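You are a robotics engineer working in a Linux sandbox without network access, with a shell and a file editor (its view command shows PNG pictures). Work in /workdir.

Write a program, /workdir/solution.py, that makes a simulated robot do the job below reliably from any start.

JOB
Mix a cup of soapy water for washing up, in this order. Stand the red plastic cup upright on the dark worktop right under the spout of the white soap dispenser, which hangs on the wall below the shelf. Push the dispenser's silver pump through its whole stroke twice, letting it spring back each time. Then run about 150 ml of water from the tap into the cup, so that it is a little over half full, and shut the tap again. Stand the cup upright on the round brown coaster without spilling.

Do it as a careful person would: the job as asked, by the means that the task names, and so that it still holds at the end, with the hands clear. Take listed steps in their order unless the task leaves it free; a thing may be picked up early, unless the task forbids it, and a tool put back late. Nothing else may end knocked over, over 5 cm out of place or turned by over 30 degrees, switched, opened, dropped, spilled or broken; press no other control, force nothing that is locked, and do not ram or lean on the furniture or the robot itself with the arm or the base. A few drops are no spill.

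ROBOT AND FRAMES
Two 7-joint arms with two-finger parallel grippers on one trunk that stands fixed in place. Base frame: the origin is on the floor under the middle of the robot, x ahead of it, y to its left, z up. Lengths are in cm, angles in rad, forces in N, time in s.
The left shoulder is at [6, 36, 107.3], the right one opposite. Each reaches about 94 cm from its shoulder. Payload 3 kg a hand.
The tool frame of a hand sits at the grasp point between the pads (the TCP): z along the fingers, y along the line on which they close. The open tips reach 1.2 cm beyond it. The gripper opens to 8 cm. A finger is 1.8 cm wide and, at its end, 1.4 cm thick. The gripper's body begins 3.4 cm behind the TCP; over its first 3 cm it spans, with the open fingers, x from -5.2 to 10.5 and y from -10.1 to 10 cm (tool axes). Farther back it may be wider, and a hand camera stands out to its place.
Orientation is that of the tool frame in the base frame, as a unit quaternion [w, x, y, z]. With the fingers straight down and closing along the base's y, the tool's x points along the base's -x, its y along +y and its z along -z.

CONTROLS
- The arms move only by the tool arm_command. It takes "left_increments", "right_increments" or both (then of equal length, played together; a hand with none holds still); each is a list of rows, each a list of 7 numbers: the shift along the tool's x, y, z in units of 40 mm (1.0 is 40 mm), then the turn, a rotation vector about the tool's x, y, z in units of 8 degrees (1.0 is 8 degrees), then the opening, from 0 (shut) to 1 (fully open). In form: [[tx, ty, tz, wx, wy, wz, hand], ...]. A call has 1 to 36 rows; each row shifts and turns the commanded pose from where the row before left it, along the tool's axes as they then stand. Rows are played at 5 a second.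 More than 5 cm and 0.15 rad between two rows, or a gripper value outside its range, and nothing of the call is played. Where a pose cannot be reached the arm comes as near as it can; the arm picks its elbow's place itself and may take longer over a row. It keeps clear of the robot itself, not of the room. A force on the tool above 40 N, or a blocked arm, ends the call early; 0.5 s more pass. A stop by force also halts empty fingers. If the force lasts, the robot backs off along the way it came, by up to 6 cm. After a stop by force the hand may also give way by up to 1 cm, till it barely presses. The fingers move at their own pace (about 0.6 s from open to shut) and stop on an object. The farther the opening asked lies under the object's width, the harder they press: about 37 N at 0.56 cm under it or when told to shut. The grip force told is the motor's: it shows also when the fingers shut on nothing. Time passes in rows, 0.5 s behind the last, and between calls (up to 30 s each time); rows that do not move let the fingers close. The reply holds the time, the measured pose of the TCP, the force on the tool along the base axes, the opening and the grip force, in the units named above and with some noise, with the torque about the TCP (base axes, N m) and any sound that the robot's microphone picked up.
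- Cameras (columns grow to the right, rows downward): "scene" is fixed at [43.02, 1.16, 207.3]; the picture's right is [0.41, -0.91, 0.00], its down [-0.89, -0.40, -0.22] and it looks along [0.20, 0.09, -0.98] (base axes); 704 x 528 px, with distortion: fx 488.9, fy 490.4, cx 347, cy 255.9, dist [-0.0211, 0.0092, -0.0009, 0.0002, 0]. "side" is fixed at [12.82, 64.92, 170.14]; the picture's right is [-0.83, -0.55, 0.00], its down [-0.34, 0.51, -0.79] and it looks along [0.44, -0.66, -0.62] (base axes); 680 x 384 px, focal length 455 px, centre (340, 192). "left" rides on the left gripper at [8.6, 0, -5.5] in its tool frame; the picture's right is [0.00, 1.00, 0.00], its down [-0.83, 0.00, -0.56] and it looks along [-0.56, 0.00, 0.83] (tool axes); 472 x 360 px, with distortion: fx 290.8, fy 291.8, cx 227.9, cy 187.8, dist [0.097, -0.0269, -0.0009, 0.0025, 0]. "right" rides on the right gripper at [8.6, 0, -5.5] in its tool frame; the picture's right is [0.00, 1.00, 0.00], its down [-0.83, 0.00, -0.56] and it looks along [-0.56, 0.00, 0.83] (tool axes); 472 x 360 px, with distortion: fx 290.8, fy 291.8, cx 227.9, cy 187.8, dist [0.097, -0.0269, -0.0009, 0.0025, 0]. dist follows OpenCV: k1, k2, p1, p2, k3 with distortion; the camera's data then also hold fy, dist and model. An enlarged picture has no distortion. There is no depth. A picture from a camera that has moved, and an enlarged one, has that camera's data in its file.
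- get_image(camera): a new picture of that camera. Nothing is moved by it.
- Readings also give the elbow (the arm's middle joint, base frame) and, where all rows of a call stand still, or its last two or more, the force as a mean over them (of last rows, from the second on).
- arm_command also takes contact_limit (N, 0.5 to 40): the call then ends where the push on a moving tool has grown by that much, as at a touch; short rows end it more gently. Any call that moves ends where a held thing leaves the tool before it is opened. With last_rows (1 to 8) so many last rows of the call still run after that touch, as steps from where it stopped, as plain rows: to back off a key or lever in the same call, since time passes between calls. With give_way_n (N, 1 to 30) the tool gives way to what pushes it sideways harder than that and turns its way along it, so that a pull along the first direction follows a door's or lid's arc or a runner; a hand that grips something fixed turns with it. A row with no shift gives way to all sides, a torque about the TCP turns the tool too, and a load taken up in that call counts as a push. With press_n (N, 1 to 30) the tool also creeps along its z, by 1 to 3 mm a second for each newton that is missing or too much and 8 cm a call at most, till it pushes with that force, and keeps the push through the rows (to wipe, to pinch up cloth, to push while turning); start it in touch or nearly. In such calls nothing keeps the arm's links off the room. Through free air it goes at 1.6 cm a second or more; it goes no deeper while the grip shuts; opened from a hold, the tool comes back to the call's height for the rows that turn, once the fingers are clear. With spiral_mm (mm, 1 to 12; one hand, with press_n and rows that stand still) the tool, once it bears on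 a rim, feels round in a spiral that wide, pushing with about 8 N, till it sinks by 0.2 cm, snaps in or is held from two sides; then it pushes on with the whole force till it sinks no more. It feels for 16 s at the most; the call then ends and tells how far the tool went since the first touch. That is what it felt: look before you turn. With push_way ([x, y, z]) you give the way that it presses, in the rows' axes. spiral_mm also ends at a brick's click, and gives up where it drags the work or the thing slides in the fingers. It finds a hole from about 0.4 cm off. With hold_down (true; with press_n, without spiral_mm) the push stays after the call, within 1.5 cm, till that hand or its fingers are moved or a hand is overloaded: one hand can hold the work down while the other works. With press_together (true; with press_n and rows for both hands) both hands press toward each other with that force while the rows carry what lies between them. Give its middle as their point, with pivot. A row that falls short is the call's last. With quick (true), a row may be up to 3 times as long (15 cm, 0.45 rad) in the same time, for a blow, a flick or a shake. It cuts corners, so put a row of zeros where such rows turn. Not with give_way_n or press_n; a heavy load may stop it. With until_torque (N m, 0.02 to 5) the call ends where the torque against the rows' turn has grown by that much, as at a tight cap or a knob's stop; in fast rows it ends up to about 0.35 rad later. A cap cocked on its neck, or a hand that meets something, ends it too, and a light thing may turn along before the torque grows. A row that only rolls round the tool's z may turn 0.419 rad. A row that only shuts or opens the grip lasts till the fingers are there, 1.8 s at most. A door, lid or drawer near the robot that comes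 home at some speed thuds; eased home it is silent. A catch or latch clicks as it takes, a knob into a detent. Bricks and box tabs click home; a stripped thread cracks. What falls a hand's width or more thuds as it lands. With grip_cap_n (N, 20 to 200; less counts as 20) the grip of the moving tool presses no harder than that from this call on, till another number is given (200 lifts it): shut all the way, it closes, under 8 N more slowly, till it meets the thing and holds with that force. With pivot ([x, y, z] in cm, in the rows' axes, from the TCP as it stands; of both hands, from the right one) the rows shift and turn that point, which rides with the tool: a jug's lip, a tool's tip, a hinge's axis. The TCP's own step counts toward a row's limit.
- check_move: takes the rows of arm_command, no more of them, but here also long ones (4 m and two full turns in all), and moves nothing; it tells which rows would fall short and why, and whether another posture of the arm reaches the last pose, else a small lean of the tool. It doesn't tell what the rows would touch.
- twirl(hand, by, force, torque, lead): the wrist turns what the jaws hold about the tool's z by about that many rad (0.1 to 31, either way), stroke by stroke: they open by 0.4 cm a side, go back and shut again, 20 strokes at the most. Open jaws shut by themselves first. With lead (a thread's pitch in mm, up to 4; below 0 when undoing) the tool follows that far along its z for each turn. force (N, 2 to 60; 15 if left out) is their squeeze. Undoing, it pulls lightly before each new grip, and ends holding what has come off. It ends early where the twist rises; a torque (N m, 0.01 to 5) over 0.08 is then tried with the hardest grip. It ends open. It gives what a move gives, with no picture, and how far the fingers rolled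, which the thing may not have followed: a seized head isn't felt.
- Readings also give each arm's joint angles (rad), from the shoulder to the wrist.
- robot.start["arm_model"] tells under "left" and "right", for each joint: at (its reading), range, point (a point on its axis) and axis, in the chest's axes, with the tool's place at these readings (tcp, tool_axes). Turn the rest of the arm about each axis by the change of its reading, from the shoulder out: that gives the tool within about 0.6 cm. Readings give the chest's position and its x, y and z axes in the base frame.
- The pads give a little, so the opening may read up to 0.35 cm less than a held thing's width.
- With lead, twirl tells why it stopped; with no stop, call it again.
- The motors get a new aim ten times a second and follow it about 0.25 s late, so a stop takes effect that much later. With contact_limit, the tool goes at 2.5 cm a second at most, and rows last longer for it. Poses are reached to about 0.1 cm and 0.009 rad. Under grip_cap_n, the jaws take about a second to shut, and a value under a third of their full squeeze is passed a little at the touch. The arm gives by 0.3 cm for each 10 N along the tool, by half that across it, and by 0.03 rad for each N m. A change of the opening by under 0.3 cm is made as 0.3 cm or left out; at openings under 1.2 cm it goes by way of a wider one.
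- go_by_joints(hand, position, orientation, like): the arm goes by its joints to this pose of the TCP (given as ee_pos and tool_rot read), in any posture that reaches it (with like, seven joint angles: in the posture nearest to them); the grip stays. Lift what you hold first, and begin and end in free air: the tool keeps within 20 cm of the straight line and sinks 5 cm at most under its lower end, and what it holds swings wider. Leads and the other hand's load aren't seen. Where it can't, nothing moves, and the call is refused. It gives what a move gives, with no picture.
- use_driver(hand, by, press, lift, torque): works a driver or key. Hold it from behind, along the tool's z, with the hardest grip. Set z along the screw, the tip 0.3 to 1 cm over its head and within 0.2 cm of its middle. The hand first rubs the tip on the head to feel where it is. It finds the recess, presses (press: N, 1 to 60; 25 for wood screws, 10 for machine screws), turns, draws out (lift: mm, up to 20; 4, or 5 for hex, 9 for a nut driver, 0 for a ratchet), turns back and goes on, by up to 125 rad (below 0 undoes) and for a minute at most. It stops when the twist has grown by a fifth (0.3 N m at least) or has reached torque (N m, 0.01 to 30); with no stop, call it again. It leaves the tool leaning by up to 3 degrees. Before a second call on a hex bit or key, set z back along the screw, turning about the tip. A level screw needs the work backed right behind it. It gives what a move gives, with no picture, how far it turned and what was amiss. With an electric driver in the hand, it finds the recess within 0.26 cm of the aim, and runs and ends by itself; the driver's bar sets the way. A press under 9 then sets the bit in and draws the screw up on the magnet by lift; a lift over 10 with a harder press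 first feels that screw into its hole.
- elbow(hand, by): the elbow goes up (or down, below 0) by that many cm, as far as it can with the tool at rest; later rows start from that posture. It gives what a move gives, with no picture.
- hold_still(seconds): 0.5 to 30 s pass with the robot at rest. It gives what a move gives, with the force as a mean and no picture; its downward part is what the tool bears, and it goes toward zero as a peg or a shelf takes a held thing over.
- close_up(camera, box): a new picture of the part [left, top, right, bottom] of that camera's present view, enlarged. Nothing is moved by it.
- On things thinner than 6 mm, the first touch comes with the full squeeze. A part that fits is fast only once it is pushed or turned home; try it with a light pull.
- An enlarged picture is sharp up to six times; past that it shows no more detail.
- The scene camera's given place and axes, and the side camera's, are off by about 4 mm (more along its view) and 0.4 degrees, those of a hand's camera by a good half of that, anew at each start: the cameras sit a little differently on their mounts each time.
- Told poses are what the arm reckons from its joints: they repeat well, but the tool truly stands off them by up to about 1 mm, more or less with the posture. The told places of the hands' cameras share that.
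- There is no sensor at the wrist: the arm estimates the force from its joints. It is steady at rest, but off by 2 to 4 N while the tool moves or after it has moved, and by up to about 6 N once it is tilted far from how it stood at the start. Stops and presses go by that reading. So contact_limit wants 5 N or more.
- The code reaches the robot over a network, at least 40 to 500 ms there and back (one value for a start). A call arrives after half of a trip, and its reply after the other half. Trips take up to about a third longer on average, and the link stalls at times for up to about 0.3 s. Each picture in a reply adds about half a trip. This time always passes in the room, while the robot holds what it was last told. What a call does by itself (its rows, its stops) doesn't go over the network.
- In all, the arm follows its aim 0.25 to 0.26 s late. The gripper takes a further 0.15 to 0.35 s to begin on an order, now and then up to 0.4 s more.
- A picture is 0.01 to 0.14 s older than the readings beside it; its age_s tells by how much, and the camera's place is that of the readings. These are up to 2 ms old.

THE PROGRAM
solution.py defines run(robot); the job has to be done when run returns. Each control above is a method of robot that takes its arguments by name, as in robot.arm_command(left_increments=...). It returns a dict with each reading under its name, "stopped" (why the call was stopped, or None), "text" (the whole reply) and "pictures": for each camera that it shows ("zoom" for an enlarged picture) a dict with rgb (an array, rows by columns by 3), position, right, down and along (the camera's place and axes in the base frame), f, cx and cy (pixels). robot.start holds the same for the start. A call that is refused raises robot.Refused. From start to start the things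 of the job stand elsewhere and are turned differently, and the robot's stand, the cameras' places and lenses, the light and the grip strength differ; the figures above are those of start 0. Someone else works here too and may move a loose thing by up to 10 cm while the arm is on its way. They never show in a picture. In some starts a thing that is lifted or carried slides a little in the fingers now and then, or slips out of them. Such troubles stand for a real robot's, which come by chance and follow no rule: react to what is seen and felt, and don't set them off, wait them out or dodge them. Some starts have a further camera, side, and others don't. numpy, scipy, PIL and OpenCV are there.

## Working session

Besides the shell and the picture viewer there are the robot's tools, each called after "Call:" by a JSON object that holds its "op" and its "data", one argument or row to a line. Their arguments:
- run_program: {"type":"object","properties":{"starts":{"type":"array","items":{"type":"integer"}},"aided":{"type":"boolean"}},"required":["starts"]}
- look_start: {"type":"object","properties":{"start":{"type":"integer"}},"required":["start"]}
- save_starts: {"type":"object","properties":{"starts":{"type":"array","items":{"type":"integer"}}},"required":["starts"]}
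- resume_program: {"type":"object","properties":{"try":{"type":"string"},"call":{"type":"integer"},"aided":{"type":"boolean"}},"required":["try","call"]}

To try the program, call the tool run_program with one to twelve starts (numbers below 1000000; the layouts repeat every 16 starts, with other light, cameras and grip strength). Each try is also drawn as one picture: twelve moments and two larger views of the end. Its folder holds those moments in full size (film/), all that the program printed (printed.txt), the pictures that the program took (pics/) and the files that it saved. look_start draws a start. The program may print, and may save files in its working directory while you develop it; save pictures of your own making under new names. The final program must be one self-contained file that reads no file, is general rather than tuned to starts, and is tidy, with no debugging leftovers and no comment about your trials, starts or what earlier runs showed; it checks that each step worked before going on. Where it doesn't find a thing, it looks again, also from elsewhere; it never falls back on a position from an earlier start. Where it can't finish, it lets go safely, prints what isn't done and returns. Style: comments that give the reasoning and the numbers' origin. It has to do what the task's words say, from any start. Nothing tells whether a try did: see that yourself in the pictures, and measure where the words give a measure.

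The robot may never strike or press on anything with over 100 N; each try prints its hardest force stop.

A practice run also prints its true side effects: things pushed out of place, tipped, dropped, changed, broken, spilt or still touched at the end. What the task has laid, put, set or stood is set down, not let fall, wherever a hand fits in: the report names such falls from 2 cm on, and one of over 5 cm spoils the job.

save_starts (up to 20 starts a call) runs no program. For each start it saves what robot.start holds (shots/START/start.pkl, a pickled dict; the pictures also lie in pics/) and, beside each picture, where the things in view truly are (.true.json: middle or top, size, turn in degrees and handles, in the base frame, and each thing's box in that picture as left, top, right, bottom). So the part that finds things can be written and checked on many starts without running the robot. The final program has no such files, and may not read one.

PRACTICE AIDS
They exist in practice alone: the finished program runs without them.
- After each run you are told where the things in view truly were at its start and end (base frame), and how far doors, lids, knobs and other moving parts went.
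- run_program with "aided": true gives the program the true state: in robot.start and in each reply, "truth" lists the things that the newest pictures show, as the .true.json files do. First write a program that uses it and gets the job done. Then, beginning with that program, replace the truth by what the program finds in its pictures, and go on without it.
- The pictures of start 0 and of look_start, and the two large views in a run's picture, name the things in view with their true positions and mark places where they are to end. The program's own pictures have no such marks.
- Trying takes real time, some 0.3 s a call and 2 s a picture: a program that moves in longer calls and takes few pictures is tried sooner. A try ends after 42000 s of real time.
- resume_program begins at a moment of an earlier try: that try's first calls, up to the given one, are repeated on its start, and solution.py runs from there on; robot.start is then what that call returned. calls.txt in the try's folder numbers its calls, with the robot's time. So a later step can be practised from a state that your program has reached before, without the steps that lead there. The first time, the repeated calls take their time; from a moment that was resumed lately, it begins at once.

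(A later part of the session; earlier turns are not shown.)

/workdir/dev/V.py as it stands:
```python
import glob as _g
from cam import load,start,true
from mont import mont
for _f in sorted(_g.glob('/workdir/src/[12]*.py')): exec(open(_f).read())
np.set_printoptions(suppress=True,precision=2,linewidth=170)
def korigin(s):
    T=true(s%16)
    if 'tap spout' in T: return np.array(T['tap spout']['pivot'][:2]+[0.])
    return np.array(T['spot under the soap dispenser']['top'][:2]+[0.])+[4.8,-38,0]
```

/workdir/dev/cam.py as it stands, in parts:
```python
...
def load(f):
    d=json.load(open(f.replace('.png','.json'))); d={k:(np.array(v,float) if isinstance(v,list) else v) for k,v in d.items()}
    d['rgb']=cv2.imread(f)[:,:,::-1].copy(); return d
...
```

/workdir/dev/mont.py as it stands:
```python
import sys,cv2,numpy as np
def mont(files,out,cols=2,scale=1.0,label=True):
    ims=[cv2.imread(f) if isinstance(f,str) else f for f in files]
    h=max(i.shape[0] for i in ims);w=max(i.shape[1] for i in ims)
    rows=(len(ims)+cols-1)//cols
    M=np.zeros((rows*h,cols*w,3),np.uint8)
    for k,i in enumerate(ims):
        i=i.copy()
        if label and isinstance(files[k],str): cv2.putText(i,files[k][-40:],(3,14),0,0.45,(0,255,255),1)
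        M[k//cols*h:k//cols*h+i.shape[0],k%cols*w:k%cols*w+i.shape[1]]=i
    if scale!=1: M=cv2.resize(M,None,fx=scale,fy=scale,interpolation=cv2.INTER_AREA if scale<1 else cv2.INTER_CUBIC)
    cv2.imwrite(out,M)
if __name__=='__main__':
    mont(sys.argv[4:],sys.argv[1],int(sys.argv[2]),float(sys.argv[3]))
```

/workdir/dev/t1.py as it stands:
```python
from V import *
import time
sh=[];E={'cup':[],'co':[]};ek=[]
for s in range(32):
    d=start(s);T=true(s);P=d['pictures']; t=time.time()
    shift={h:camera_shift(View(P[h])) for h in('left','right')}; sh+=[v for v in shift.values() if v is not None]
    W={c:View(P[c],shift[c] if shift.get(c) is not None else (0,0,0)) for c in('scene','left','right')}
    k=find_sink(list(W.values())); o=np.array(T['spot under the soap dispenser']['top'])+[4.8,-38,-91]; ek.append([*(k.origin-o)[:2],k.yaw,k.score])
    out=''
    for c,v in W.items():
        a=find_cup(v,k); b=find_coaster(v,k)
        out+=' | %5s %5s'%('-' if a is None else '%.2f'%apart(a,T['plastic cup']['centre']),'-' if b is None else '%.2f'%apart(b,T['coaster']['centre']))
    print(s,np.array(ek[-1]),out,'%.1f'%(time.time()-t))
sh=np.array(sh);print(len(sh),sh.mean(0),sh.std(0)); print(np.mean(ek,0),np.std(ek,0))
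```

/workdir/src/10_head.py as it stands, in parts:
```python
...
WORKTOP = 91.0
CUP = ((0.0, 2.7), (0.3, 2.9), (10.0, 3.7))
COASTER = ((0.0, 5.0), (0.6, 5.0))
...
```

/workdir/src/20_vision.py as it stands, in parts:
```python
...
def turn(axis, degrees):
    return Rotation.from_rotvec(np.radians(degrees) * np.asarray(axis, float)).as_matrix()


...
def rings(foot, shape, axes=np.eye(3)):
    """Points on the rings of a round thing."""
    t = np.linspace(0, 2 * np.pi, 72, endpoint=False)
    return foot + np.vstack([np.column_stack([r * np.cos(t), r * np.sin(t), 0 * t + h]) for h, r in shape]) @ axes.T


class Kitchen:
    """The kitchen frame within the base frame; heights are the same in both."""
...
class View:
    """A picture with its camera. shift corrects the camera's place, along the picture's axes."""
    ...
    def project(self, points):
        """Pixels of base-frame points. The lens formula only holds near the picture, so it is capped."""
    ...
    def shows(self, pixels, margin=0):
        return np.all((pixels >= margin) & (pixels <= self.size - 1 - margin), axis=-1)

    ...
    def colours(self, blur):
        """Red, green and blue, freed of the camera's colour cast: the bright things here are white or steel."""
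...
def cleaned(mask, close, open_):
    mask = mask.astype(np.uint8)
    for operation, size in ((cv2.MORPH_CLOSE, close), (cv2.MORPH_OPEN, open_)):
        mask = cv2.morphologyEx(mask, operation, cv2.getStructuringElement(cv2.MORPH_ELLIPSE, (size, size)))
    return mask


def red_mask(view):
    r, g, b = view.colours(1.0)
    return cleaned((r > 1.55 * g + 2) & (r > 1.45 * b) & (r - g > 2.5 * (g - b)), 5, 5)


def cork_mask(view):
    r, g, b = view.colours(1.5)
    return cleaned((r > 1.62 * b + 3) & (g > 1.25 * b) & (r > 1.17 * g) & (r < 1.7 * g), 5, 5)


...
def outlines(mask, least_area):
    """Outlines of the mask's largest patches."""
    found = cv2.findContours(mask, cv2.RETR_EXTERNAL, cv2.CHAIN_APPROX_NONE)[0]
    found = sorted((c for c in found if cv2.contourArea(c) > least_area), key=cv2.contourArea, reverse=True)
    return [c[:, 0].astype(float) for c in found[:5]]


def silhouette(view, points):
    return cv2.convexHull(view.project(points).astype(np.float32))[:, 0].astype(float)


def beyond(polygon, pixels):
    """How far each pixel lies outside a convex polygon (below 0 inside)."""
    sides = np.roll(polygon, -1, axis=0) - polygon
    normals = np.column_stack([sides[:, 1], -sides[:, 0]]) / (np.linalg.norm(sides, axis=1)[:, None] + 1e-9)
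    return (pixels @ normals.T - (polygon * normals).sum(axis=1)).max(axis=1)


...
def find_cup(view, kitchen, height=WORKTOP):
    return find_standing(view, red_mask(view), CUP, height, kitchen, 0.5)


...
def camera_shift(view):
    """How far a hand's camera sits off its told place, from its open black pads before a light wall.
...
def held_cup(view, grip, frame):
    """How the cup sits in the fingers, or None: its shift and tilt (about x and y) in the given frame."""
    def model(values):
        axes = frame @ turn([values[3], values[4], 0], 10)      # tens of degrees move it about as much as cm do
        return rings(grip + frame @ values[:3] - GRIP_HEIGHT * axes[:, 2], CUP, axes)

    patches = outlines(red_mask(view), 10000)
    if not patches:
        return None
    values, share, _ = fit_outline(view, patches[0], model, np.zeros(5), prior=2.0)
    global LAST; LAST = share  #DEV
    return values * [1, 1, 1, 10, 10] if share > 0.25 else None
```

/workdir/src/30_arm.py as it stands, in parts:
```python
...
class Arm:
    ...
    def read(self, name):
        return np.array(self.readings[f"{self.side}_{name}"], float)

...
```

View /workdir/runs/009_start13/film.png

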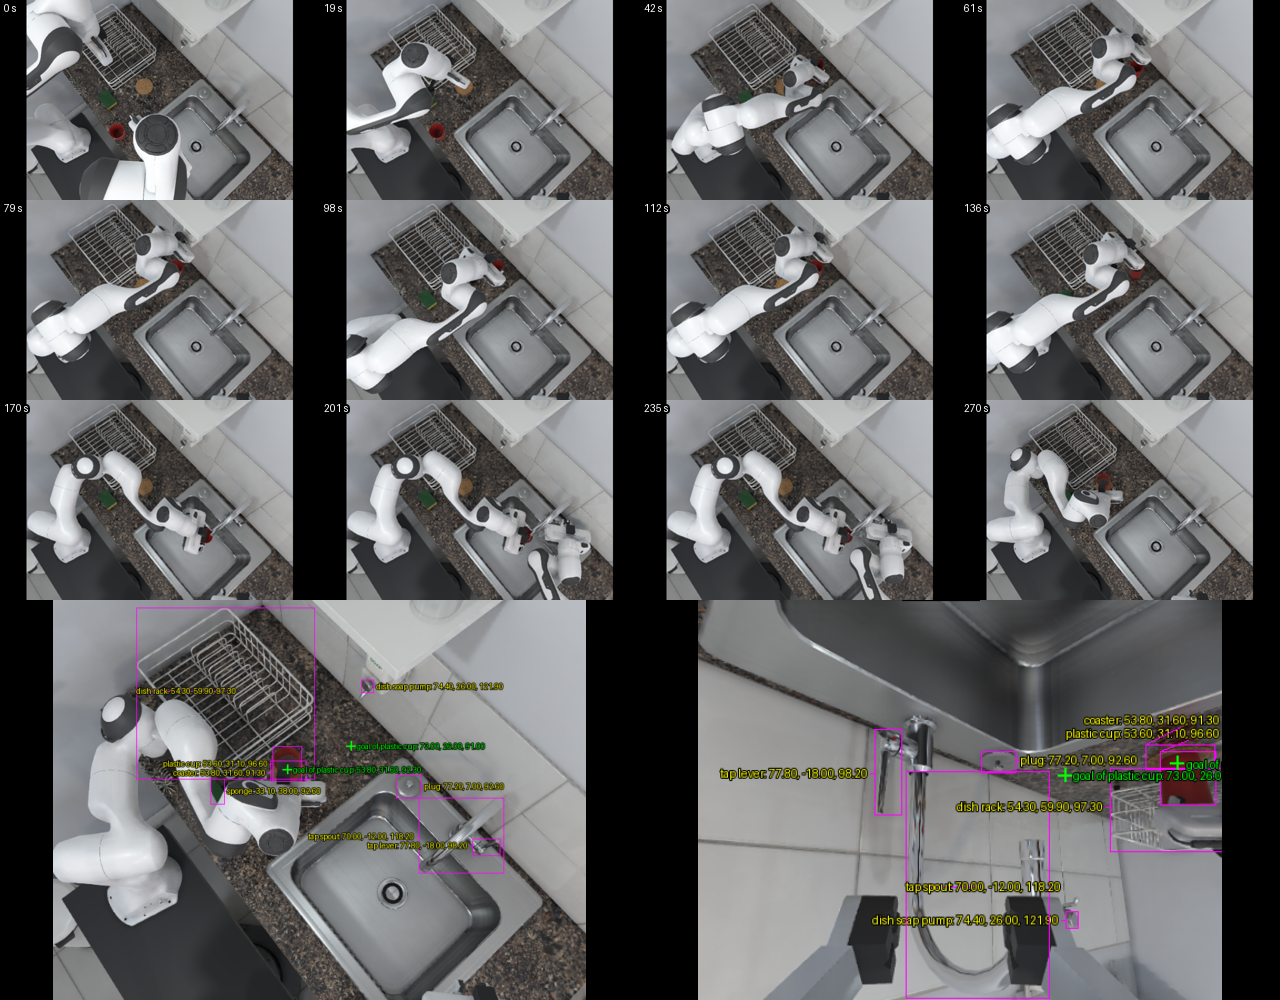

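```bash
cd /workdir && cat > dev/post.py <<'E'
import sys,pickle; sys.path.insert(0,'/workdir/dev')
import numpy as np
from scipy.spatial.transform import Rotation as Ro
np.set_printoptions(suppress=True,precision=1,linewidth=170)
L=pickle.load(open(sys.argv[1]+'/log.pkl','rb')); h=sys.argv[2] if len(sys.argv)>2 else 'left'
last=None
for n,name,k,r in L:
    if h+'_joint angles' not in r: continue
    q=np.array(r[h+'_joint angles'])
    if last is None or np.abs(q-last).max()>0.3:
        print(n,name[:5],np.array(r[h+'_ee_pos']),q,'elb',np.array(r[h+'_elbow']).round()); last=q
E
cat > dev/cup.py <<'E'
import sys,pickle
import numpy as np
from scipy.spatial.transform import Rotation as Ro
np.set_printoptions(suppress=True,precision=2,linewidth=170)
L=pickle.load(open(sys.argv[1]+'/log.pkl','rb')); last={}; R=None
for n,name,k,r in L:
    if 'left_ee_pos' in r: p=np.array(r['left_ee_pos']); R=Ro.from_quat(np.roll(r['left_tool_rot'],-1)).as_matrix(); gap=r['left_finger_gap']
    if name!='get_image': continue
    for t in r.get('truth',[]):
        if t['name'] in('plastic cup','coaster'):
            c=np.array(t['centre'])
            if t['name'] not in last or np.abs(c-last[t['name']]).max()>0.15:
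                N=R@Ro.from_rotvec([0,np.radians(132),0]).as_matrix().T
                print(n,t['name'],c,'tilt',t['tilt'],(c+[0,0,3.1]-p-.8*R[:,2])@N if t['name']!='coaster' and 6<gap<7.6 else ''); last[t['name']]=c
E
python3 dev/post.py runs/009_start13; python3 dev/post.py runs/009_start0; python3 dev/cup.py runs/009_start0;python3 dev/cup.py runs/009_start13
```

```text
1 arm_c [ 38.7  35.3 141.2] [ 0.  -0.5 -0.   1.7 -0.   2.   0. ] elb [ -2.  36. 139.]
6 arm_c [ 47.7  25.1 128.1] [ 0.  -0.8  0.2  2.5 -0.   0.8  0.2] elb [-10.  35. 136.]
9 arm_c [ 62.7  32.1 124. ] [-0.  -0.3  0.1  2.3 -0.1  0.3  0.1] elb [  3.  35. 140.]
11 arm_c [ 62.7  20.2 123.9] [-0.2 -0.3  0.4  2.3 -0.3  0.4  0.5] elb [  4.  33. 140.]
14 arm_c [ 44.6  25.  132. ] [-0.  -0.7  0.3  2.1  0.   1.3  0.5] elb [ -7.  34. 137.]
15 go_by [ 36.7  25.  132.1] [ 0.1 -0.5  0.2  1.9  0.1  2.   0.2] elb [ -1.  35. 139.]
22 arm_c [ 18.6  13.7 102.6] [ 0.5 -1.4  1.2  2.9  0.3  1.2  1.4] elb [-25.  43. 116.]
24 arm_c [26.8 18.1 99.7] [ 0.2 -1.7  1.5  3.   0.9  1.2  0.9] elb [-26.  34. 103.]
32 arm_c [ 72.3  26.1 101.4] [-2.  -0.6  2.2  2.1  1.1 -0.1 -0.4] elb [ 20.  19. 132.]
38 arm_c [ 63.4  24.6 102.7] [-1.5 -0.5  1.9  2.4  1.1 -0.1 -0.4] elb [ 12.  19. 135.]
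40 arm_c [ 65.2  26.1 122.2] [-1.1 -0.6  1.2  2.2  0.9  0.5 -0.4] elb [  6.  19. 135.]
42 arm_c [ 71.7  26.1 122.2] [-1.4 -0.5  1.5  2.   0.8  0.4 -0.4] elb [ 12.  21. 136.]
61 arm_c [ 62.7  32.1 123.9] [-1.  -0.6  1.   2.3  0.9  0.5 -0.6] elb [  4.  20. 136.]
67 arm_c [ 71.6  26.2 122.1] [-1.4 -0.5  1.5  2.   0.8  0.4 -0.4] elb [ 12.  21. 136.]
85 arm_c [ 62.8  32.1 123.9] [-1.  -0.6  1.   2.3  0.9  0.5 -0.6] elb [  4.  21. 136.]
90 arm_c [ 44.7  25.  131.9] [-0.9 -1.   0.7  2.1  0.6  1.5 -0. ] elb [ -5.  16. 131.]
91 go_by [ 36.7  25.  132. ] [ 0.  -0.5  0.2  1.9  0.1  2.   0.2] elb [ -1.  35. 139.]
95 arm_c [ 62.8  24.5 102.7] [-0.9  0.   1.   2.3 -1.6  0.2  1.8] elb [ 15.  35. 139.]
97 arm_c [72.6 26.2 99.6] [-0.8  0.5  1.   2.  -1.8  0.5  1.7] elb [ 24.  44. 133.]
103 arm_c [ 58.  -10.3 101.3] [-0.5  1.2  1.4  2.  -1.8  0.6  0.7] elb [ 36.  44. 118.]
157 arm_c [ 53.5  31.1 101.4] [-1.3  1.3  1.9  2.6 -1.9  2.   2.1] elb [ 23.  62. 118.]
166 arm_c [ 49.8  26.6 101.8] [-1.   1.7  1.9  2.6 -2.1  2.4  2.1] elb [ 29.  59. 107.]
1 arm_c [ 34.5  22.2 145.5] [ 0.2 -0.4  0.2  1.5  0.1  2.1  0.4] elb [ -0.  36. 139.]
6 arm_c [ 52.7  19.5 128.1] [ 0.1 -0.6  0.3  2.3 -0.1  0.7  0.4] elb [ -4.  35. 138.]
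9 arm_c [ 67.7  26.8 123.9] [-0.  -0.2  0.2  2.2 -0.2  0.3  0.3] elb [  9.  35. 140.]
11 arm_c [ 67.7  14.8 123.8] [-0.  -0.1  0.4  2.  -0.5  0.5  0.7] elb [ 11.  33. 139.]
14 arm_c [ 49.7  19.4 132. ] [ 0.1 -0.5  0.3  2.  -0.1  1.3  0.6] elb [ -1.  34. 139.]
15 go_by [ 41.7  19.5 132. ] [ 0.1 -0.3  0.2  1.7  0.1  2.   0.3] elb [  5.  34. 140.]
19 arm_c [ 34.8  15.8 102.7] [-0.  -1.3  1.3  3.   0.9  0.5  0.5] elb [-23.  27. 119.]
22 arm_c [ 27.2  12.4 102.8] [ 0.3 -1.4  1.3  3.   0.7  0.8  0.8] elb [-26.  36. 113.]
24 arm_c [35.9 13.9 99.7] [-0.1 -1.1  1.4  3.   1.   0.4  0.5] elb [-21.  24. 121.]
32 arm_c [ 77.5  20.9 101.2] [-2.  -0.7  2.2  1.9  0.6  0.   0.1] elb [ 23.  17. 128.]
38 arm_c [ 68.7  19.4 102.6] [-1.6 -0.6  2.   2.2  0.7 -0.   0.1] elb [ 15.  16. 132.]
40 arm_c [ 70.3  21.  122.1] [-1.3 -0.4  1.4  2.   0.5  0.4 -0.1] elb [ 11.  23. 137.]
42 arm_c [ 76.8  21.1 122.1] [-1.8 -0.4  1.9  1.8  0.5  0.4 -0.1] elb [ 17.  23. 135.]
56 arm_c [ 67.9  27.  123.8] [-1.  -0.4  1.1  2.1  0.5  0.4 -0.2] elb [  8.  25. 138.]
60 arm_c [ 70.3  21.  122.2] [-1.3 -0.4  1.4  2.1  0.4  0.3 -0. ] elb [ 11.  23. 137.]
62 arm_c [ 76.7  21.  122.1] [-1.8 -0.4  1.9  1.8  0.5  0.4 -0.1] elb [ 17.  23. 135.]
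78 arm_c [ 67.7  27.1 123.8] [-1.  -0.4  1.1  2.2  0.5  0.4 -0.2] elb [  8.  25. 138.]
84 arm_c [ 49.8  19.4 132.1] [-0.8 -0.7  0.8  1.9  0.4  1.4  0.2] elb [ -2.  20. 134.]
85 go_by [ 41.6  19.5 132. ] [ 0.2 -0.3  0.2  1.7  0.1  2.   0.4] elb [  5.  35. 140.]
89 arm_c [ 67.7  19.  102.5] [-0.1  0.2  0.3  2.1 -1.5  0.3  1.7] elb [ 19.  34. 137.]
92 arm_c [77.8 20.9 99.7] [-0.1  0.5  0.3  1.8 -1.5  0.3  1.6] elb [ 28.  35. 132.]
98 arm_c [ 63.  -15.4 101.3] [-0.   0.7  0.8  1.7 -1.1  0.1  0.5] elb [ 32.  31. 127.]
151 arm_c [ 62.5  24.6 101.4] [ 0.2  0.1  0.2  2.3 -1.3  0.7  2. ] elb [ 16.  33. 138.]
161 arm_c [ 55.6  19.  113. ] [ 0.3 -0.2  0.2  2.3 -0.9  1.   1.7] elb [  6.  34. 140.]
162 arm_c [ 49.7  19.5 132.1] [ 0.5 -0.4 -0.   2.  -0.2  1.3  0.7] elb [  1.  39. 139.]
163 go_by [ 41.7  19.5 132. ] [ 0.2 -0.3  0.2  1.7  0.1  2.   0.4] elb [  5.  35. 140.]
166 arm_c [ 54.   24.8 119.9] [ 0.1 -0.1  0.1  1.8  0.   1.6  0.2] elb [ 11.  35. 139.]
168 arm_c [ 63.   24.7 120. ] [0.1 0.5 0.1 1.  0.1 2.1 0.2] elb [ 28.  33. 131.]
3 plastic cup [44.4 17.7 96. ] tilt 0 
3 coaster [62.9 25.2 91.3] tilt 0 
20 plastic cup [36.5 14.1 96. ] tilt 0 
33 plastic cup [77.9 21.  97.6] tilt 0 [-0.19  0.02  0.  ]
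39 plastic cup [78. 21. 96.] tilt 0 
99 plastic cup [ 63.1 -15.5  97.6] tilt 0 [-0.41  0.02 -0.11]
152 plastic cup [62.6 24.8 97.7] tilt 0 [-0.39  0.02 -0.05]
165 plastic cup [62.7 24.9 96.6] tilt 0 
3 plastic cup [27.  18.5 96. ] tilt 0 
3 coaster [53.8 31.6 91.3] tilt 0 
29 plastic cup [27.1 18.3 96. ] tilt 0 [-0.27 -0.02 -0.01]
33 plastic cup [72.7 26.1 97.7] tilt 1 [-0.19 -0.09 -0.04]
39 plastic cup [72.6 26.3 96. ] tilt 0 
99 plastic cup [72.9 26.3 96. ] tilt 0 
104 plastic cup [ 58.1 -10.6  97.7] tilt 0 [-0.29 -0.03 -0.01]
158 plastic cup [53.6 31.3 97.8] tilt 0 [-0.32  0.05  0.05]
```

```bash
cd /workdir && cat >> dev/V.py <<'E'
import pickle as _p, os as _o
def shots(run,side='left'):
    """(n, view, truth, tcp, R, gap) for each picture of a logged run"""
    L=_p.load(open(run+'/log.pkl','rb')); fs=sorted(f for f in _g.glob(run+f'/pics/*_{side}.png') if '/000_' not in f); out=[]; sh=None; i=0
    for n,name,k,r in L:
        if side+'_ee_pos' in r: p=np.array(r[side+'_ee_pos']); R=Rotation.from_quat(np.roll(r[side+'_tool_rot'],-1)).as_matrix(); gap=r[side+'_finger_gap']
        if name=='get_image' and k['camera']==side:
            pic=load(fs[i]); i+=1
            if sh is None: sh=camera_shift(View(pic))
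            out.append((n,View(pic,sh),{t['name']:t for t in r.get('truth',[])},p,R,gap))
    return out
def bgr(v): return v.rgb[:,:,::-1].astype(np.uint8).copy()
E
cat > /tmp/c.py <<'E'
import sys; sys.path.insert(0,'/workdir/dev')
from V import *
ims=[]
for run in ('runs/009_start0','runs/009_start13'):
  for n,v,T,p,R,gap in shots(run):
    if p[2]>104: continue
    im=bgr(v)
    for o in outlines(red_mask(v),60): im[o[:,1].astype(int),o[:,0].astype(int)]=(255,255,0)
    for o in outlines(cork_mask(v),60): im[o[:,1].astype(int),o[:,0].astype(int)]=(255,0,255)
    cv2.putText(im,run[-7:]+' '+str(n),(5,15),0,.5,(0,255,255)); ims.append(im)
mont(ims,'/tmp/m.jpg',5,0.7)
E
python3 /tmp/c.py
```

```text
(no output)
```

View /tmp/m.jpg

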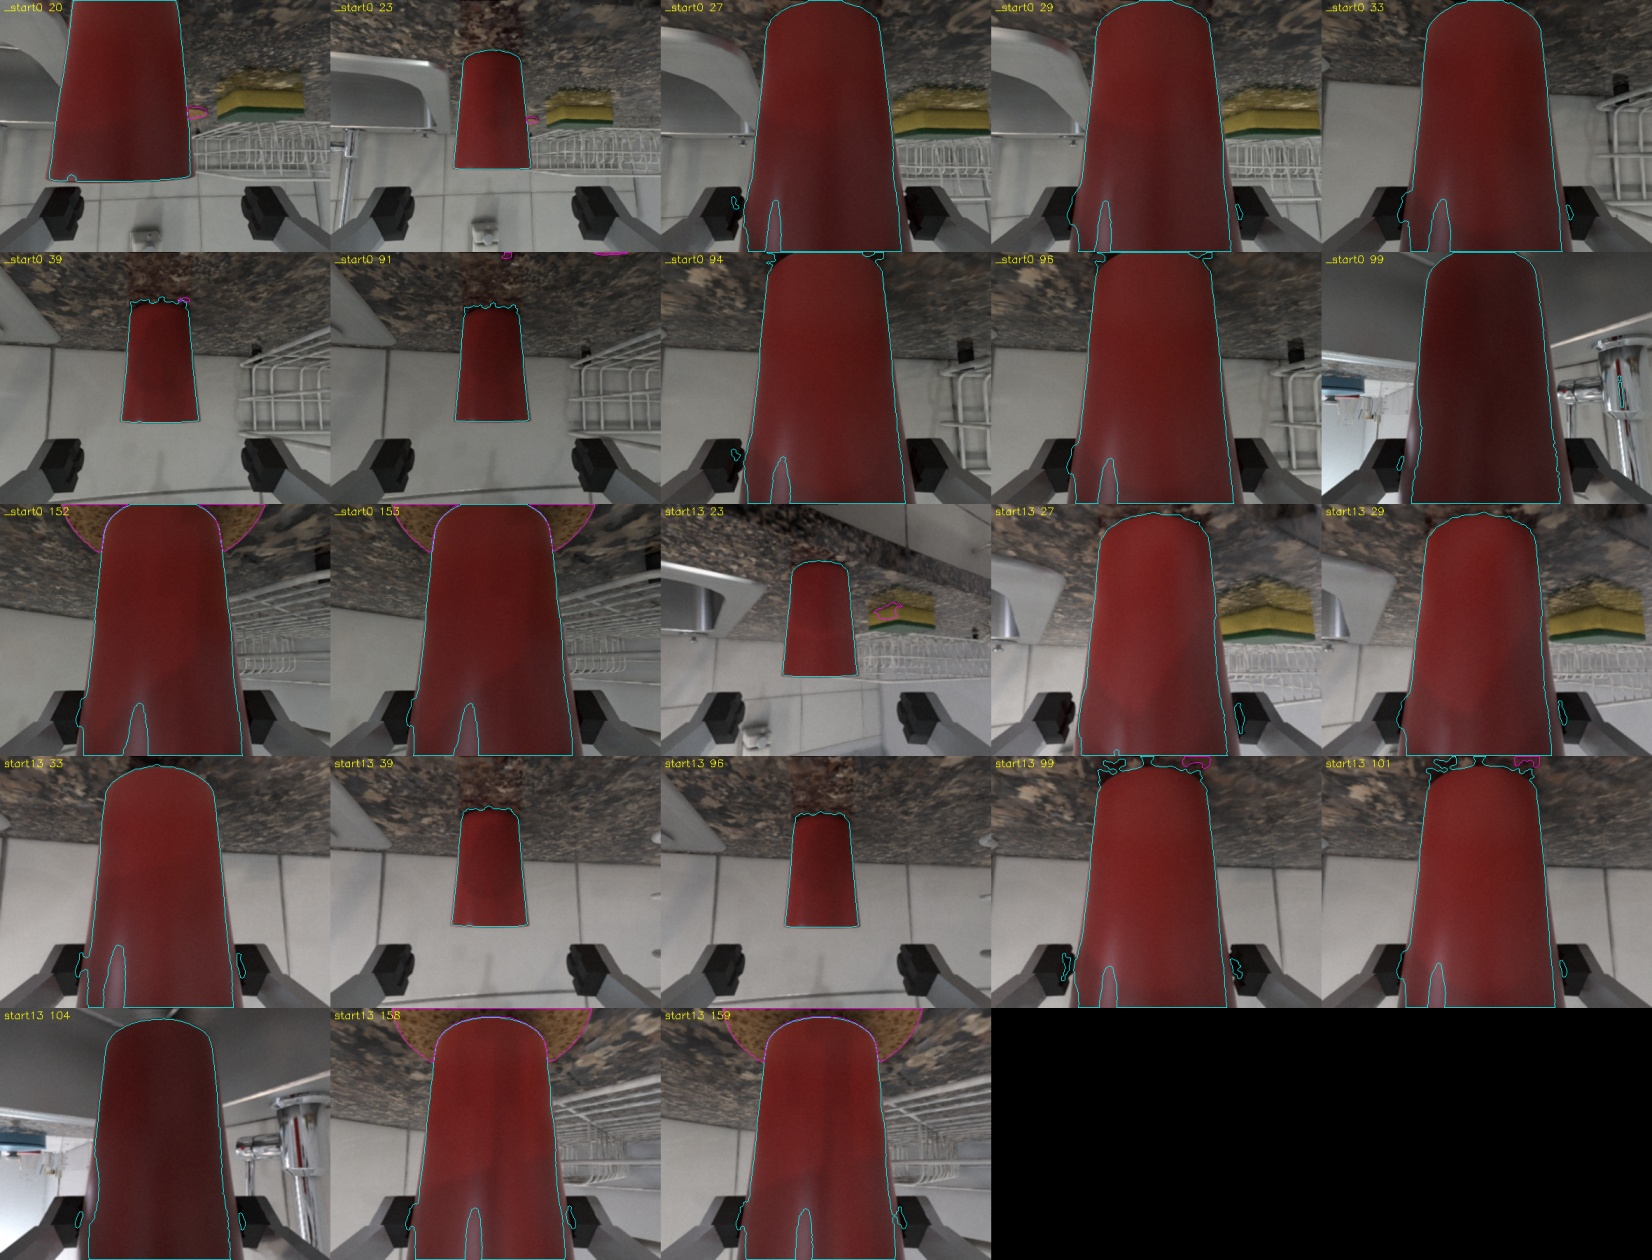

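```bash
cd /workdir && cat > /tmp/c.py <<'E'
import sys; sys.path.insert(0,'/workdir/dev')
import V
from V import *
D=[(run,)+s for run in ('runs/009_start0','runs/009_start13','runs/009_start8') for s in shots(run)]
def mk(k):
    def red_mask(view):
        r, g, b = view.colours(1.0)
        hue = r - g > 2.5 * (g - b)
        core = cleaned(hue & (r > 1.55 * g + 2) & (r > 1.45 * b), 5, 5)
        if not core.any(): return core
        red = r - (g+b)/2
        near = cv2.dilate(core,np.ones((25,25),np.uint8))>0
        return cleaned(hue & near & (red > k*np.median(red[core>0])),5,5)
    return red_mask
for k in (0.25,0.35,0.45):
    V.red_mask=mk(k); print('k',k)
    # profile fit
    obs=[]
    for run,n,v,T,p,R,gap in D:
        if 'plastic cup' not in T: continue
        o=outlines(V.red_mask(v),500)
        if o: px=o[0][v.shows(o[0],3)]; obs.append((v,px[::1+len(px)//200],np.array(T['plastic cup']['centre'])-[0,0,5]))
    def prof(x): return ((0,x[0]),(0.3,x[1]),(x[3],x[2]))
    f=lambda x: np.concatenate([beyond(silhouette(v,rings(c,prof(x))),px)+.5 for v,px,c in obs])
    x=least_squares(f,[2.7,2.9,3.6,10],diff_step=3e-3,loss='cauchy').x; print(x); V.CUP=prof(x)
    for run,n,v,T,p,R,gap in D:
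        if 'plastic cup' not in T: continue
        c=np.array(T['plastic cup']['centre'])-[0,0,5]
        if np.linalg.norm(c+[0,0,8]-p)<2:
            N=R@turn([0,1,0],132).T; g=p+.8*R[:,2]
            e=V.held_cup(v,g,N); print(n,'hand',e-np.r_[(c+[0,0,8.1]-g)@N,0,0],round(V.LAST,2))
        elif '8' not in run[-1]:
            e=V.find_cup(v,Kitchen(korigin(int(run.split('start')[1])),0),c[2]); print(n,'     ',v.eye.round(),None if e is None else e-c)
E
python3 /tmp/c.py
```

```text
k 0.25
[ 2.86  2.89  3.64 10.  ]
7       [ 43.  19. 127.] None
10       [ 58.  27. 121.] None
12       [ 58.  15. 121.] None
17       [ 35.  19. 140.] None
20       [ 25.  14. 100.] [-0.09  0.    0.  ]
23       [ 18.  11. 100.] [-0.4  -0.13  0.  ]
27 hand [ 0.05  0.01 -0.01 -0.37  1.26] 0.65
29 hand [ 0.03  0.   -0.   -0.22  1.24] 0.65
33 hand [ 0.12 -0.04 -0.   -0.36  1.32] 0.66
39       [ 59.  18. 100.] [-0.45 -0.17  0.  ]
57       [ 58.  27. 121.] None
59       [ 58.  15. 121.] None
79       [ 58.  27. 121.] None
82       [ 58.  15. 121.] None
87       [ 35.  19. 140.] [-1.26 -0.22  0.  ]
91       [ 58.  17. 100.] None
94 hand [ 0.09 -0.   -0.1  -0.24  1.42] 0.62
96 hand [ 0.14 -0.01 -0.1  -0.25  1.85] 0.62
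99 hand [ 0.22  0.05  0.06 -0.63  2.07] 0.56
152 hand [ 0.1  -0.04  0.07 -0.3   0.54] 0.63
153 hand [ 0.11 -0.03  0.06 -0.31  0.49] 0.63
165       [ 35.  19. 140.] [ 0.19 -0.26  0.  ]
167       [ 47.  25. 127.] [ 0.09 -0.25  0.  ]
169       [ 58.  25. 129.] None
7       [ 37.  25. 127.] None
10       [ 53.  32. 121.] None
12       [ 53.  20. 121.] None
17       [ 30.  25. 140.] None
23       [ 10.   9. 100.] [-0.22 -0.16  0.  ]
27 hand [ 0.25 -0.05 -0.32 -0.06  1.18] 0.66
29 hand [ 0.3  -0.05 -0.49  0.18  1.39] 0.63
33 hand [ 0.03  0.08  0.01 -0.07  0.34] 0.69
39       [ 53.  23. 100.] [-0.44 -0.15  0.  ]
62       [ 53.  32. 121.] None
64       [ 53.  20. 121.] None
86       [ 53.  32. 121.] None
88       [ 53.  20. 121.] None
93       [ 30.  25. 140.] [-1.55 -0.19  0.  ]
96       [ 53.  23. 100.] [-0.41 -0.16  0.  ]
99 hand [ 0.13  0.01 -0.1  -0.26  1.3 ] 0.69
101 hand [ 0.19 -0.04 -0.09  0.27  1.5 ] 0.7
104 hand [0.1  0.   0.04 0.03 0.75] 0.65
158 hand [ 0.06 -0.05 -0.04  0.11  0.19] 0.7
159 hand [ 0.05 -0.05 -0.03  0.1   0.17] 0.7
k 0.35
[2.85 2.88 3.62 9.98]
7       [ 43.  19. 127.] None
10       [ 58.  27. 121.] None
12       [ 58.  15. 121.] None
17       [ 35.  19. 140.] None
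20       [ 25.  14. 100.] [-0.09 -0.    0.  ]
23       [ 18.  11. 100.] [-0.19 -0.09  0.  ]
27 hand [ 0.09 -0.   -0.   -0.18  1.64] 0.66
29 hand [ 0.07 -0.01  0.   -0.06  1.56] 0.67
33 hand [ 0.2  -0.06 -0.   -0.17  2.08] 0.65
39       [ 59.  18. 100.] [-0.17 -0.12  0.  ]
57       [ 58.  27. 121.] None
59       [ 58.  15. 121.] None
79       [ 58.  27. 121.] None
82       [ 58.  15. 121.] None
87       [ 35.  19. 140.] [-0.68 -0.19  0.  ]
91       [ 58.  17. 100.] [-0.15 -0.11  0.  ]
94 hand [ 0.15 -0.03 -0.    0.1   2.21] 0.62
96 hand [ 0.21 -0.03 -0.01  0.06  2.55] 0.63
99 hand [ 0.18  0.06  0.05 -0.77  1.58] 0.59
152 hand [ 0.24 -0.05 -0.67 -0.22 -0.11] 0.61
153 hand [ 0.26 -0.05 -0.68 -0.22 -0.14] 0.61
165       [ 35.  19. 140.] [ 0.11 -0.25  0.  ]
167       [ 47.  25. 127.] [ 0.06 -0.26  0.  ]
169       [ 58.  25. 129.] [-0.13 -0.17  0.  ]
7       [ 37.  25. 127.] None
10       [ 53.  32. 121.] None
12       [ 53.  20. 121.] None
17       [ 30.  25. 140.] None
23       [ 10.   9. 100.] [-0.05 -0.07  0.  ]
27 hand [ 0.4  -0.11 -0.12  0.61  3.15] 0.73
29 hand [ 0.43 -0.13 -0.09  0.99  3.59] 0.73
33 hand [0.08 0.07 0.   0.03 0.68] 0.72
39       [ 53.  23. 100.] [-0.05 -0.09  0.  ]
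62       [ 53.  32. 121.] None
64       [ 53.  20. 121.] None
86       [ 53.  32. 121.] None
88       [ 53.  20. 121.] None
93       [ 30.  25. 140.] [-0.52 -0.17  0.  ]
96       [ 53.  23. 100.] [-0.11 -0.11  0.  ]
99 hand [ 0.2  -0.02 -0.06  0.11  1.77] 0.72
101 hand [ 0.29 -0.07 -0.06  0.68  2.22] 0.72
104 hand [ 0.09  0.02  0.04 -0.1   0.51] 0.67
158 hand [ 0.12 -0.05 -0.05  0.19  0.82] 0.72
159 hand [ 0.1  -0.05 -0.05  0.14  0.77] 0.71
k 0.45
[2.83 2.86 3.6  9.96]
7       [ 43.  19. 127.] None
10       [ 58.  27. 121.] None
12       [ 58.  15. 121.] None
17       [ 35.  19. 140.] None
20       [ 25.  14. 100.] [-0.09 -0.01  0.  ]
23       [ 18.  11. 100.] [-0.1  -0.08  0.  ]
27 hand [ 0.19 -0.04  0.    0.18  2.87] 0.66
29 hand [ 0.2  -0.06 -0.    0.39  3.02] 0.66
33 hand [ 0.34 -0.1  -0.03  0.16  3.56] 0.66
39       [ 59.  18. 100.] [-0.08 -0.11  0.  ]
57       [ 58.  27. 121.] None
59       [ 58.  15. 121.] None
79       [ 58.  27. 121.] None
82       [ 58.  15. 121.] None
87       [ 35.  19. 140.] [-0.4  -0.19  0.  ]
91       [ 58.  17. 100.] [-0.06 -0.1   0.  ]
94 hand [ 0.39 -0.06 -1.1   0.58  1.71] 0.61
96 hand [ 0.43 -0.07 -1.13  0.5   1.81] 0.61
99 hand [ 0.24  0.07  0.04 -0.94  2.15] 0.58
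152 hand [ 0.39 -0.08 -1.16  0.13  0.44] 0.6
153 hand [ 0.4  -0.07 -1.16  0.1   0.4 ] 0.6
165       [ 35.  19. 140.] [ 0.05 -0.26  0.  ]
167       [ 47.  25. 127.] [ 0.03 -0.24  0.  ]
169       [ 58.  25. 129.] [-0.14 -0.12  0.  ]
7       [ 37.  25. 127.] None
10       [ 53.  32. 121.] None
12       [ 53.  20. 121.] None
17       [ 30.  25. 140.] None
23       [ 10.   9. 100.] [ 0.03 -0.03  0.  ]
27 hand [ 0.74 -0.2  -0.24  1.36  5.95] 0.75
29 hand [ 0.73 -0.22 -0.2   1.8   6.07] 0.73
33 hand [ 0.2   0.06 -0.01  0.07  2.02] 0.71
39       [ 53.  23. 100.] [ 0.08 -0.07  0.  ]
62       [ 53.  32. 121.] None
64       [ 53.  20. 121.] None
86       [ 53.  32. 121.] None
88       [ 53.  20. 121.] None
93       [ 30.  25. 140.] [-0.24 -0.16  0.  ]
96       [ 53.  23. 100.] [ 0.03 -0.09  0.  ]
99 hand [ 0.4  -0.08 -0.1   0.73  3.68] 0.72
101 hand [ 0.46 -0.12 -0.1   1.15  3.73] 0.73
104 hand [ 0.17  0.    0.02 -0.06  1.18] 0.67
158 hand [ 0.3  -0.06 -0.92 -2.2  -7.79] 0.57
159 hand [ 0.29 -0.07 -0.92 -2.09 -7.56] 0.58
```

```bash
cd /workdir && python3 - <<'E'
p='src/20_vision.py'; s=open(p).read()
a=s.index('def red_mask'); b=s.index('def cork_mask')
s=s[:a]+'''def red_mask(view, close_by=False):
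    """The cup, without its dim mirror image in the worktop. Close by, its wall pales toward the edges."""
    r, g, b = view.colours(1.0)
    hue, redness = r - g > 2.5 * (g - b), r - (g + b) / 2
    core = cleaned(hue & (r > 1.55 * g + 2) & (r > 1.45 * b), 5, 5)
    if not core.any():
        return core
    usual = np.median(redness[core > 0])
    if close_by:
        return cleaned(cv2.dilate(core, np.ones((25, 25), np.uint8)) & hue & (redness > 0.25 * usual), 5, 5)
    return cleaned(core & (redness > 0.45 * usual), 5, 5)


'''+s[b:]
s=s.replace("outlines(red_mask(view), 10000)","outlines(red_mask(view, close_by=True), 10000)")
open(p,'w').write(s)
p='src/10_head.py'; s=open(p).read()
s=s.replace("CUP = ((0.0, 2.7), (0.3, 2.9), (10.0, 3.7))","CUP = ((0.0, 2.85), (10.0, 3.62))")
open(p,'w').write(s)
E
cat > dev/t2.py <<'E'
import sys; sys.path.insert(0,'/workdir/dev')
import V
from V import *
for run in sys.argv[1:]:
    K=Kitchen(korigin(int(run.split('start')[1])),0); print(run)
    for n,v,T,p,R,gap in shots(run):
        if 'plastic cup' not in T: continue
        c=np.array(T['plastic cup']['centre'])-[0,0,5]
        if np.linalg.norm(c+[0,0,8]-p)<3:
            N=R@turn([0,1,0],132).T; g=p+.8*R[:,2]; t=np.r_[(c+[0,0,8.1]-g)@N,0,0]
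            e=V.held_cup(v,g,N); print(n,'hand',None if e is None else e-t,round(V.LAST,2),'true',t[:3],T['plastic cup']['tilt'])
        elif v.shows(v.project(c+[0,0,5])):
            e=V.find_cup(v,K,c[2]); print(n,'     ',v.eye.round(),None if e is None else e-c)
E
python3 dev/t2.py runs/009_start0 runs/009_start13; sed -i 's/,k.score//' dev/t1.py; python3 dev/t1.py | tail -32 | cut -c1-200
```

```text
runs/009_start0
17       [ 35.  19. 140.] [ 0.11 -0.17  0.  ]
20       [ 25.  14. 100.] [0.14 0.01 0.  ]
23       [ 18.  11. 100.] [ 0.07 -0.02  0.  ]
27 hand [-0.02  0.01  0.03 -0.37  1.14] 0.65 true [-0.14  0.05  0.01] 0
29 hand [-0.03  0.    0.03 -0.23  1.13] 0.64 true [-0.15  0.04  0.01] 0
33 hand [ 0.06 -0.04  0.03 -0.36  1.21] 0.65 true [-0.19  0.02  0.  ] 0
39       [ 59.  18. 100.] [ 0.08 -0.07  0.  ]
87       [ 35.  19. 140.] [-0.36 -0.17  0.  ]
91       [ 58.  17. 100.] [ 0.13 -0.05  0.  ]
94 hand [ 0.03 -0.   -0.07 -0.24  1.31] 0.62 true [-0.3   0.07 -0.09] 0
96 hand [ 0.08 -0.01 -0.06 -0.25  1.73] 0.62 true [-0.31 -0.02 -0.09] 0
99 hand [ 0.16  0.05  0.1  -0.63  1.96] 0.56 true [-0.41  0.02 -0.11] 0
152 hand [ 0.02 -0.04  0.12 -0.3   0.5 ] 0.62 true [-0.39  0.02 -0.05] 0
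153 hand [ 0.05 -0.03  0.1  -0.31  0.38] 0.62 true [-0.39  0.02 -0.05] 0
165       [ 35.  19. 140.] [-0.02 -0.23  0.  ]
167       [ 47.  25. 127.] [-0.01 -0.18  0.  ]
169       [ 58.  25. 129.] [-0.08 -0.11  0.  ]
runs/009_start13
17       [ 30.  25. 140.] [-0.07 -0.06  0.  ]
23       [ 10.   9. 100.] [0.18 0.07 0.  ]
27 hand [ 0.18 -0.05 -0.29 -0.07  1.07] 0.65 true [-0.25  0.21 -0.02] 0
29 hand [ 0.23 -0.05 -0.45  0.17  1.29] 0.63 true [-0.27 -0.02 -0.01] 0
33 hand [-0.03  0.08  0.04 -0.07  0.23] 0.69 true [-0.19 -0.09 -0.04] 1
39       [ 53.  23. 100.] [ 0.26 -0.03  0.  ]
93       [ 30.  25. 140.] [-0.18 -0.12  0.  ]
96       [ 53.  23. 100.] [ 0.21 -0.04  0.  ]
99 hand [ 0.06  0.01 -0.06 -0.26  1.18] 0.69 true [-0.24  0.06  0.05] 0
101 hand [ 0.13 -0.04 -0.06  0.27  1.39] 0.69 true [-0.31  0.    0.03] 0
104 hand [0.03 0.   0.07 0.03 0.64] 0.65 true [-0.29 -0.03 -0.01] 0
158 hand [ 0.   -0.05 -0.01  0.11  0.08] 0.69 true [-0.32  0.05  0.05] 0
159 hand [-0.02 -0.05 -0.    0.1   0.06] 0.7 true [-0.32  0.05  0.05] 0
2 [-0.1  -0.25  0.  ]  |  0.23  0.45 |  0.05  0.08 |  0.24  0.29 0.7
3 [0.15 0.   0.  ]  |  1.05  1.24 |  0.10  0.09 |  0.43  0.52 0.7
4 [-0.1  -0.25  0.  ]  |  0.26  0.32 |  0.25  0.22 |  0.23  0.49 0.7
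5 [-0.35  0.25  0.  ]  |  1.21  1.10 |     -  0.43 |     -  0.09 0.8
6 [-0.35 -0.25  0.  ]  |  0.74  0.61 |  0.15  0.26 |     -  0.56 0.8
7 [-0.35 -0.5   0.  ]  |  0.79  0.85 |     -  0.34 |     -  0.28 0.8
8 [-0.1   0.25  0.  ]  |  1.39  1.41 |  0.06  0.31 |  0.15  0.17 0.8
9 [-0.1  0.   0. ]  |  0.56  0.71 |  0.30  0.18 |  0.10  0.35 0.8
10 [0.15 0.   0.  ]  |  0.25  0.19 |  0.14  0.15 |  0.04  0.08 0.8
11 [-0.1 -0.5  0. ]  |  0.65  0.80 |     -  0.29 |  0.48  0.66 0.8
12 [-0.1   0.25  0.  ]  |  1.59  1.61 |  0.33  0.45 |  0.23  0.54 0.8
13 [ 0.15 -0.25  0.  ]  |  0.50  0.51 |     -  0.30 |     -  0.30 0.8
14 [0.15 0.   0.  ]  |  0.70  0.89 |  0.04  0.07 |  0.46  0.39 0.8
15 [0.15 0.25 0.  ]  |  0.63  0.62 |     -  0.20 |  0.24  0.23 0.8
16 [0.4 0.  0. ]  |  0.65  0.71 |  0.25  0.24 |  0.19  0.24 0.7
17 [-0.35 -0.25  0.  ]  |  1.73  1.65 |  0.12  0.07 |  0.71  0.74 0.8
18 [-0.1  0.   0. ]  |  0.61  0.68 |  0.35  0.49 |  0.19  0.32 0.8
19 [0.15 0.   0.  ]  |  0.44  0.41 |  0.18  0.18 |  0.20  0.26 0.7
20 [-0.1 -0.5  0. ]  |  0.39  0.67 |  0.08  0.31 |     -  0.55 0.8
21 [0.15 0.18 0.5 ]  |  0.24  0.29 |     -     - |  0.31  0.08 0.8
22 [-0.6  0.   0. ]  |  1.11  1.18 |  0.31  0.37 |  0.48  0.62 0.8
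23 [0.15 0.   0.  ]  |  0.72  0.50 |     -  0.14 |     -  0.27 0.8
24 [ 0.15 -0.25  0.  ]  |  0.53  0.70 |     -  0.45 |     -  0.07 0.8
25 [0.15 0.   0.  ]  |  0.37  0.38 |  0.34  0.20 |     -  0.28 0.8
26 [-0.1   0.25  0.  ]  |  0.92  0.98 |  0.22  0.32 |  0.30  0.42 0.8
27 [-0.1 -0.5  0. ]  |  0.64  0.43 |  0.29  0.52 |     -  0.52 0.7
28 [-0.35  0.    0.  ]  |  0.79  0.78 |  0.33  0.39 |  0.15  0.36 0.7
29 [-0.1  0.   0. ]  |  0.83  0.92 |     -  0.05 |     -  0.09 0.7
30 [-0.1  0.   0. ]  |  0.83  0.75 |     -  0.17 |     -  0.27 0.7
31 [0.15 0.   0.  ]  |  1.20  1.32 |     -  0.27 |  0.15  0.07 0.8
63 [-0.03 -0.03 -0.02] [0.14 0.12 0.3 ]
[-0.03 -0.09  0.02] [0.23 0.24 0.09]
```

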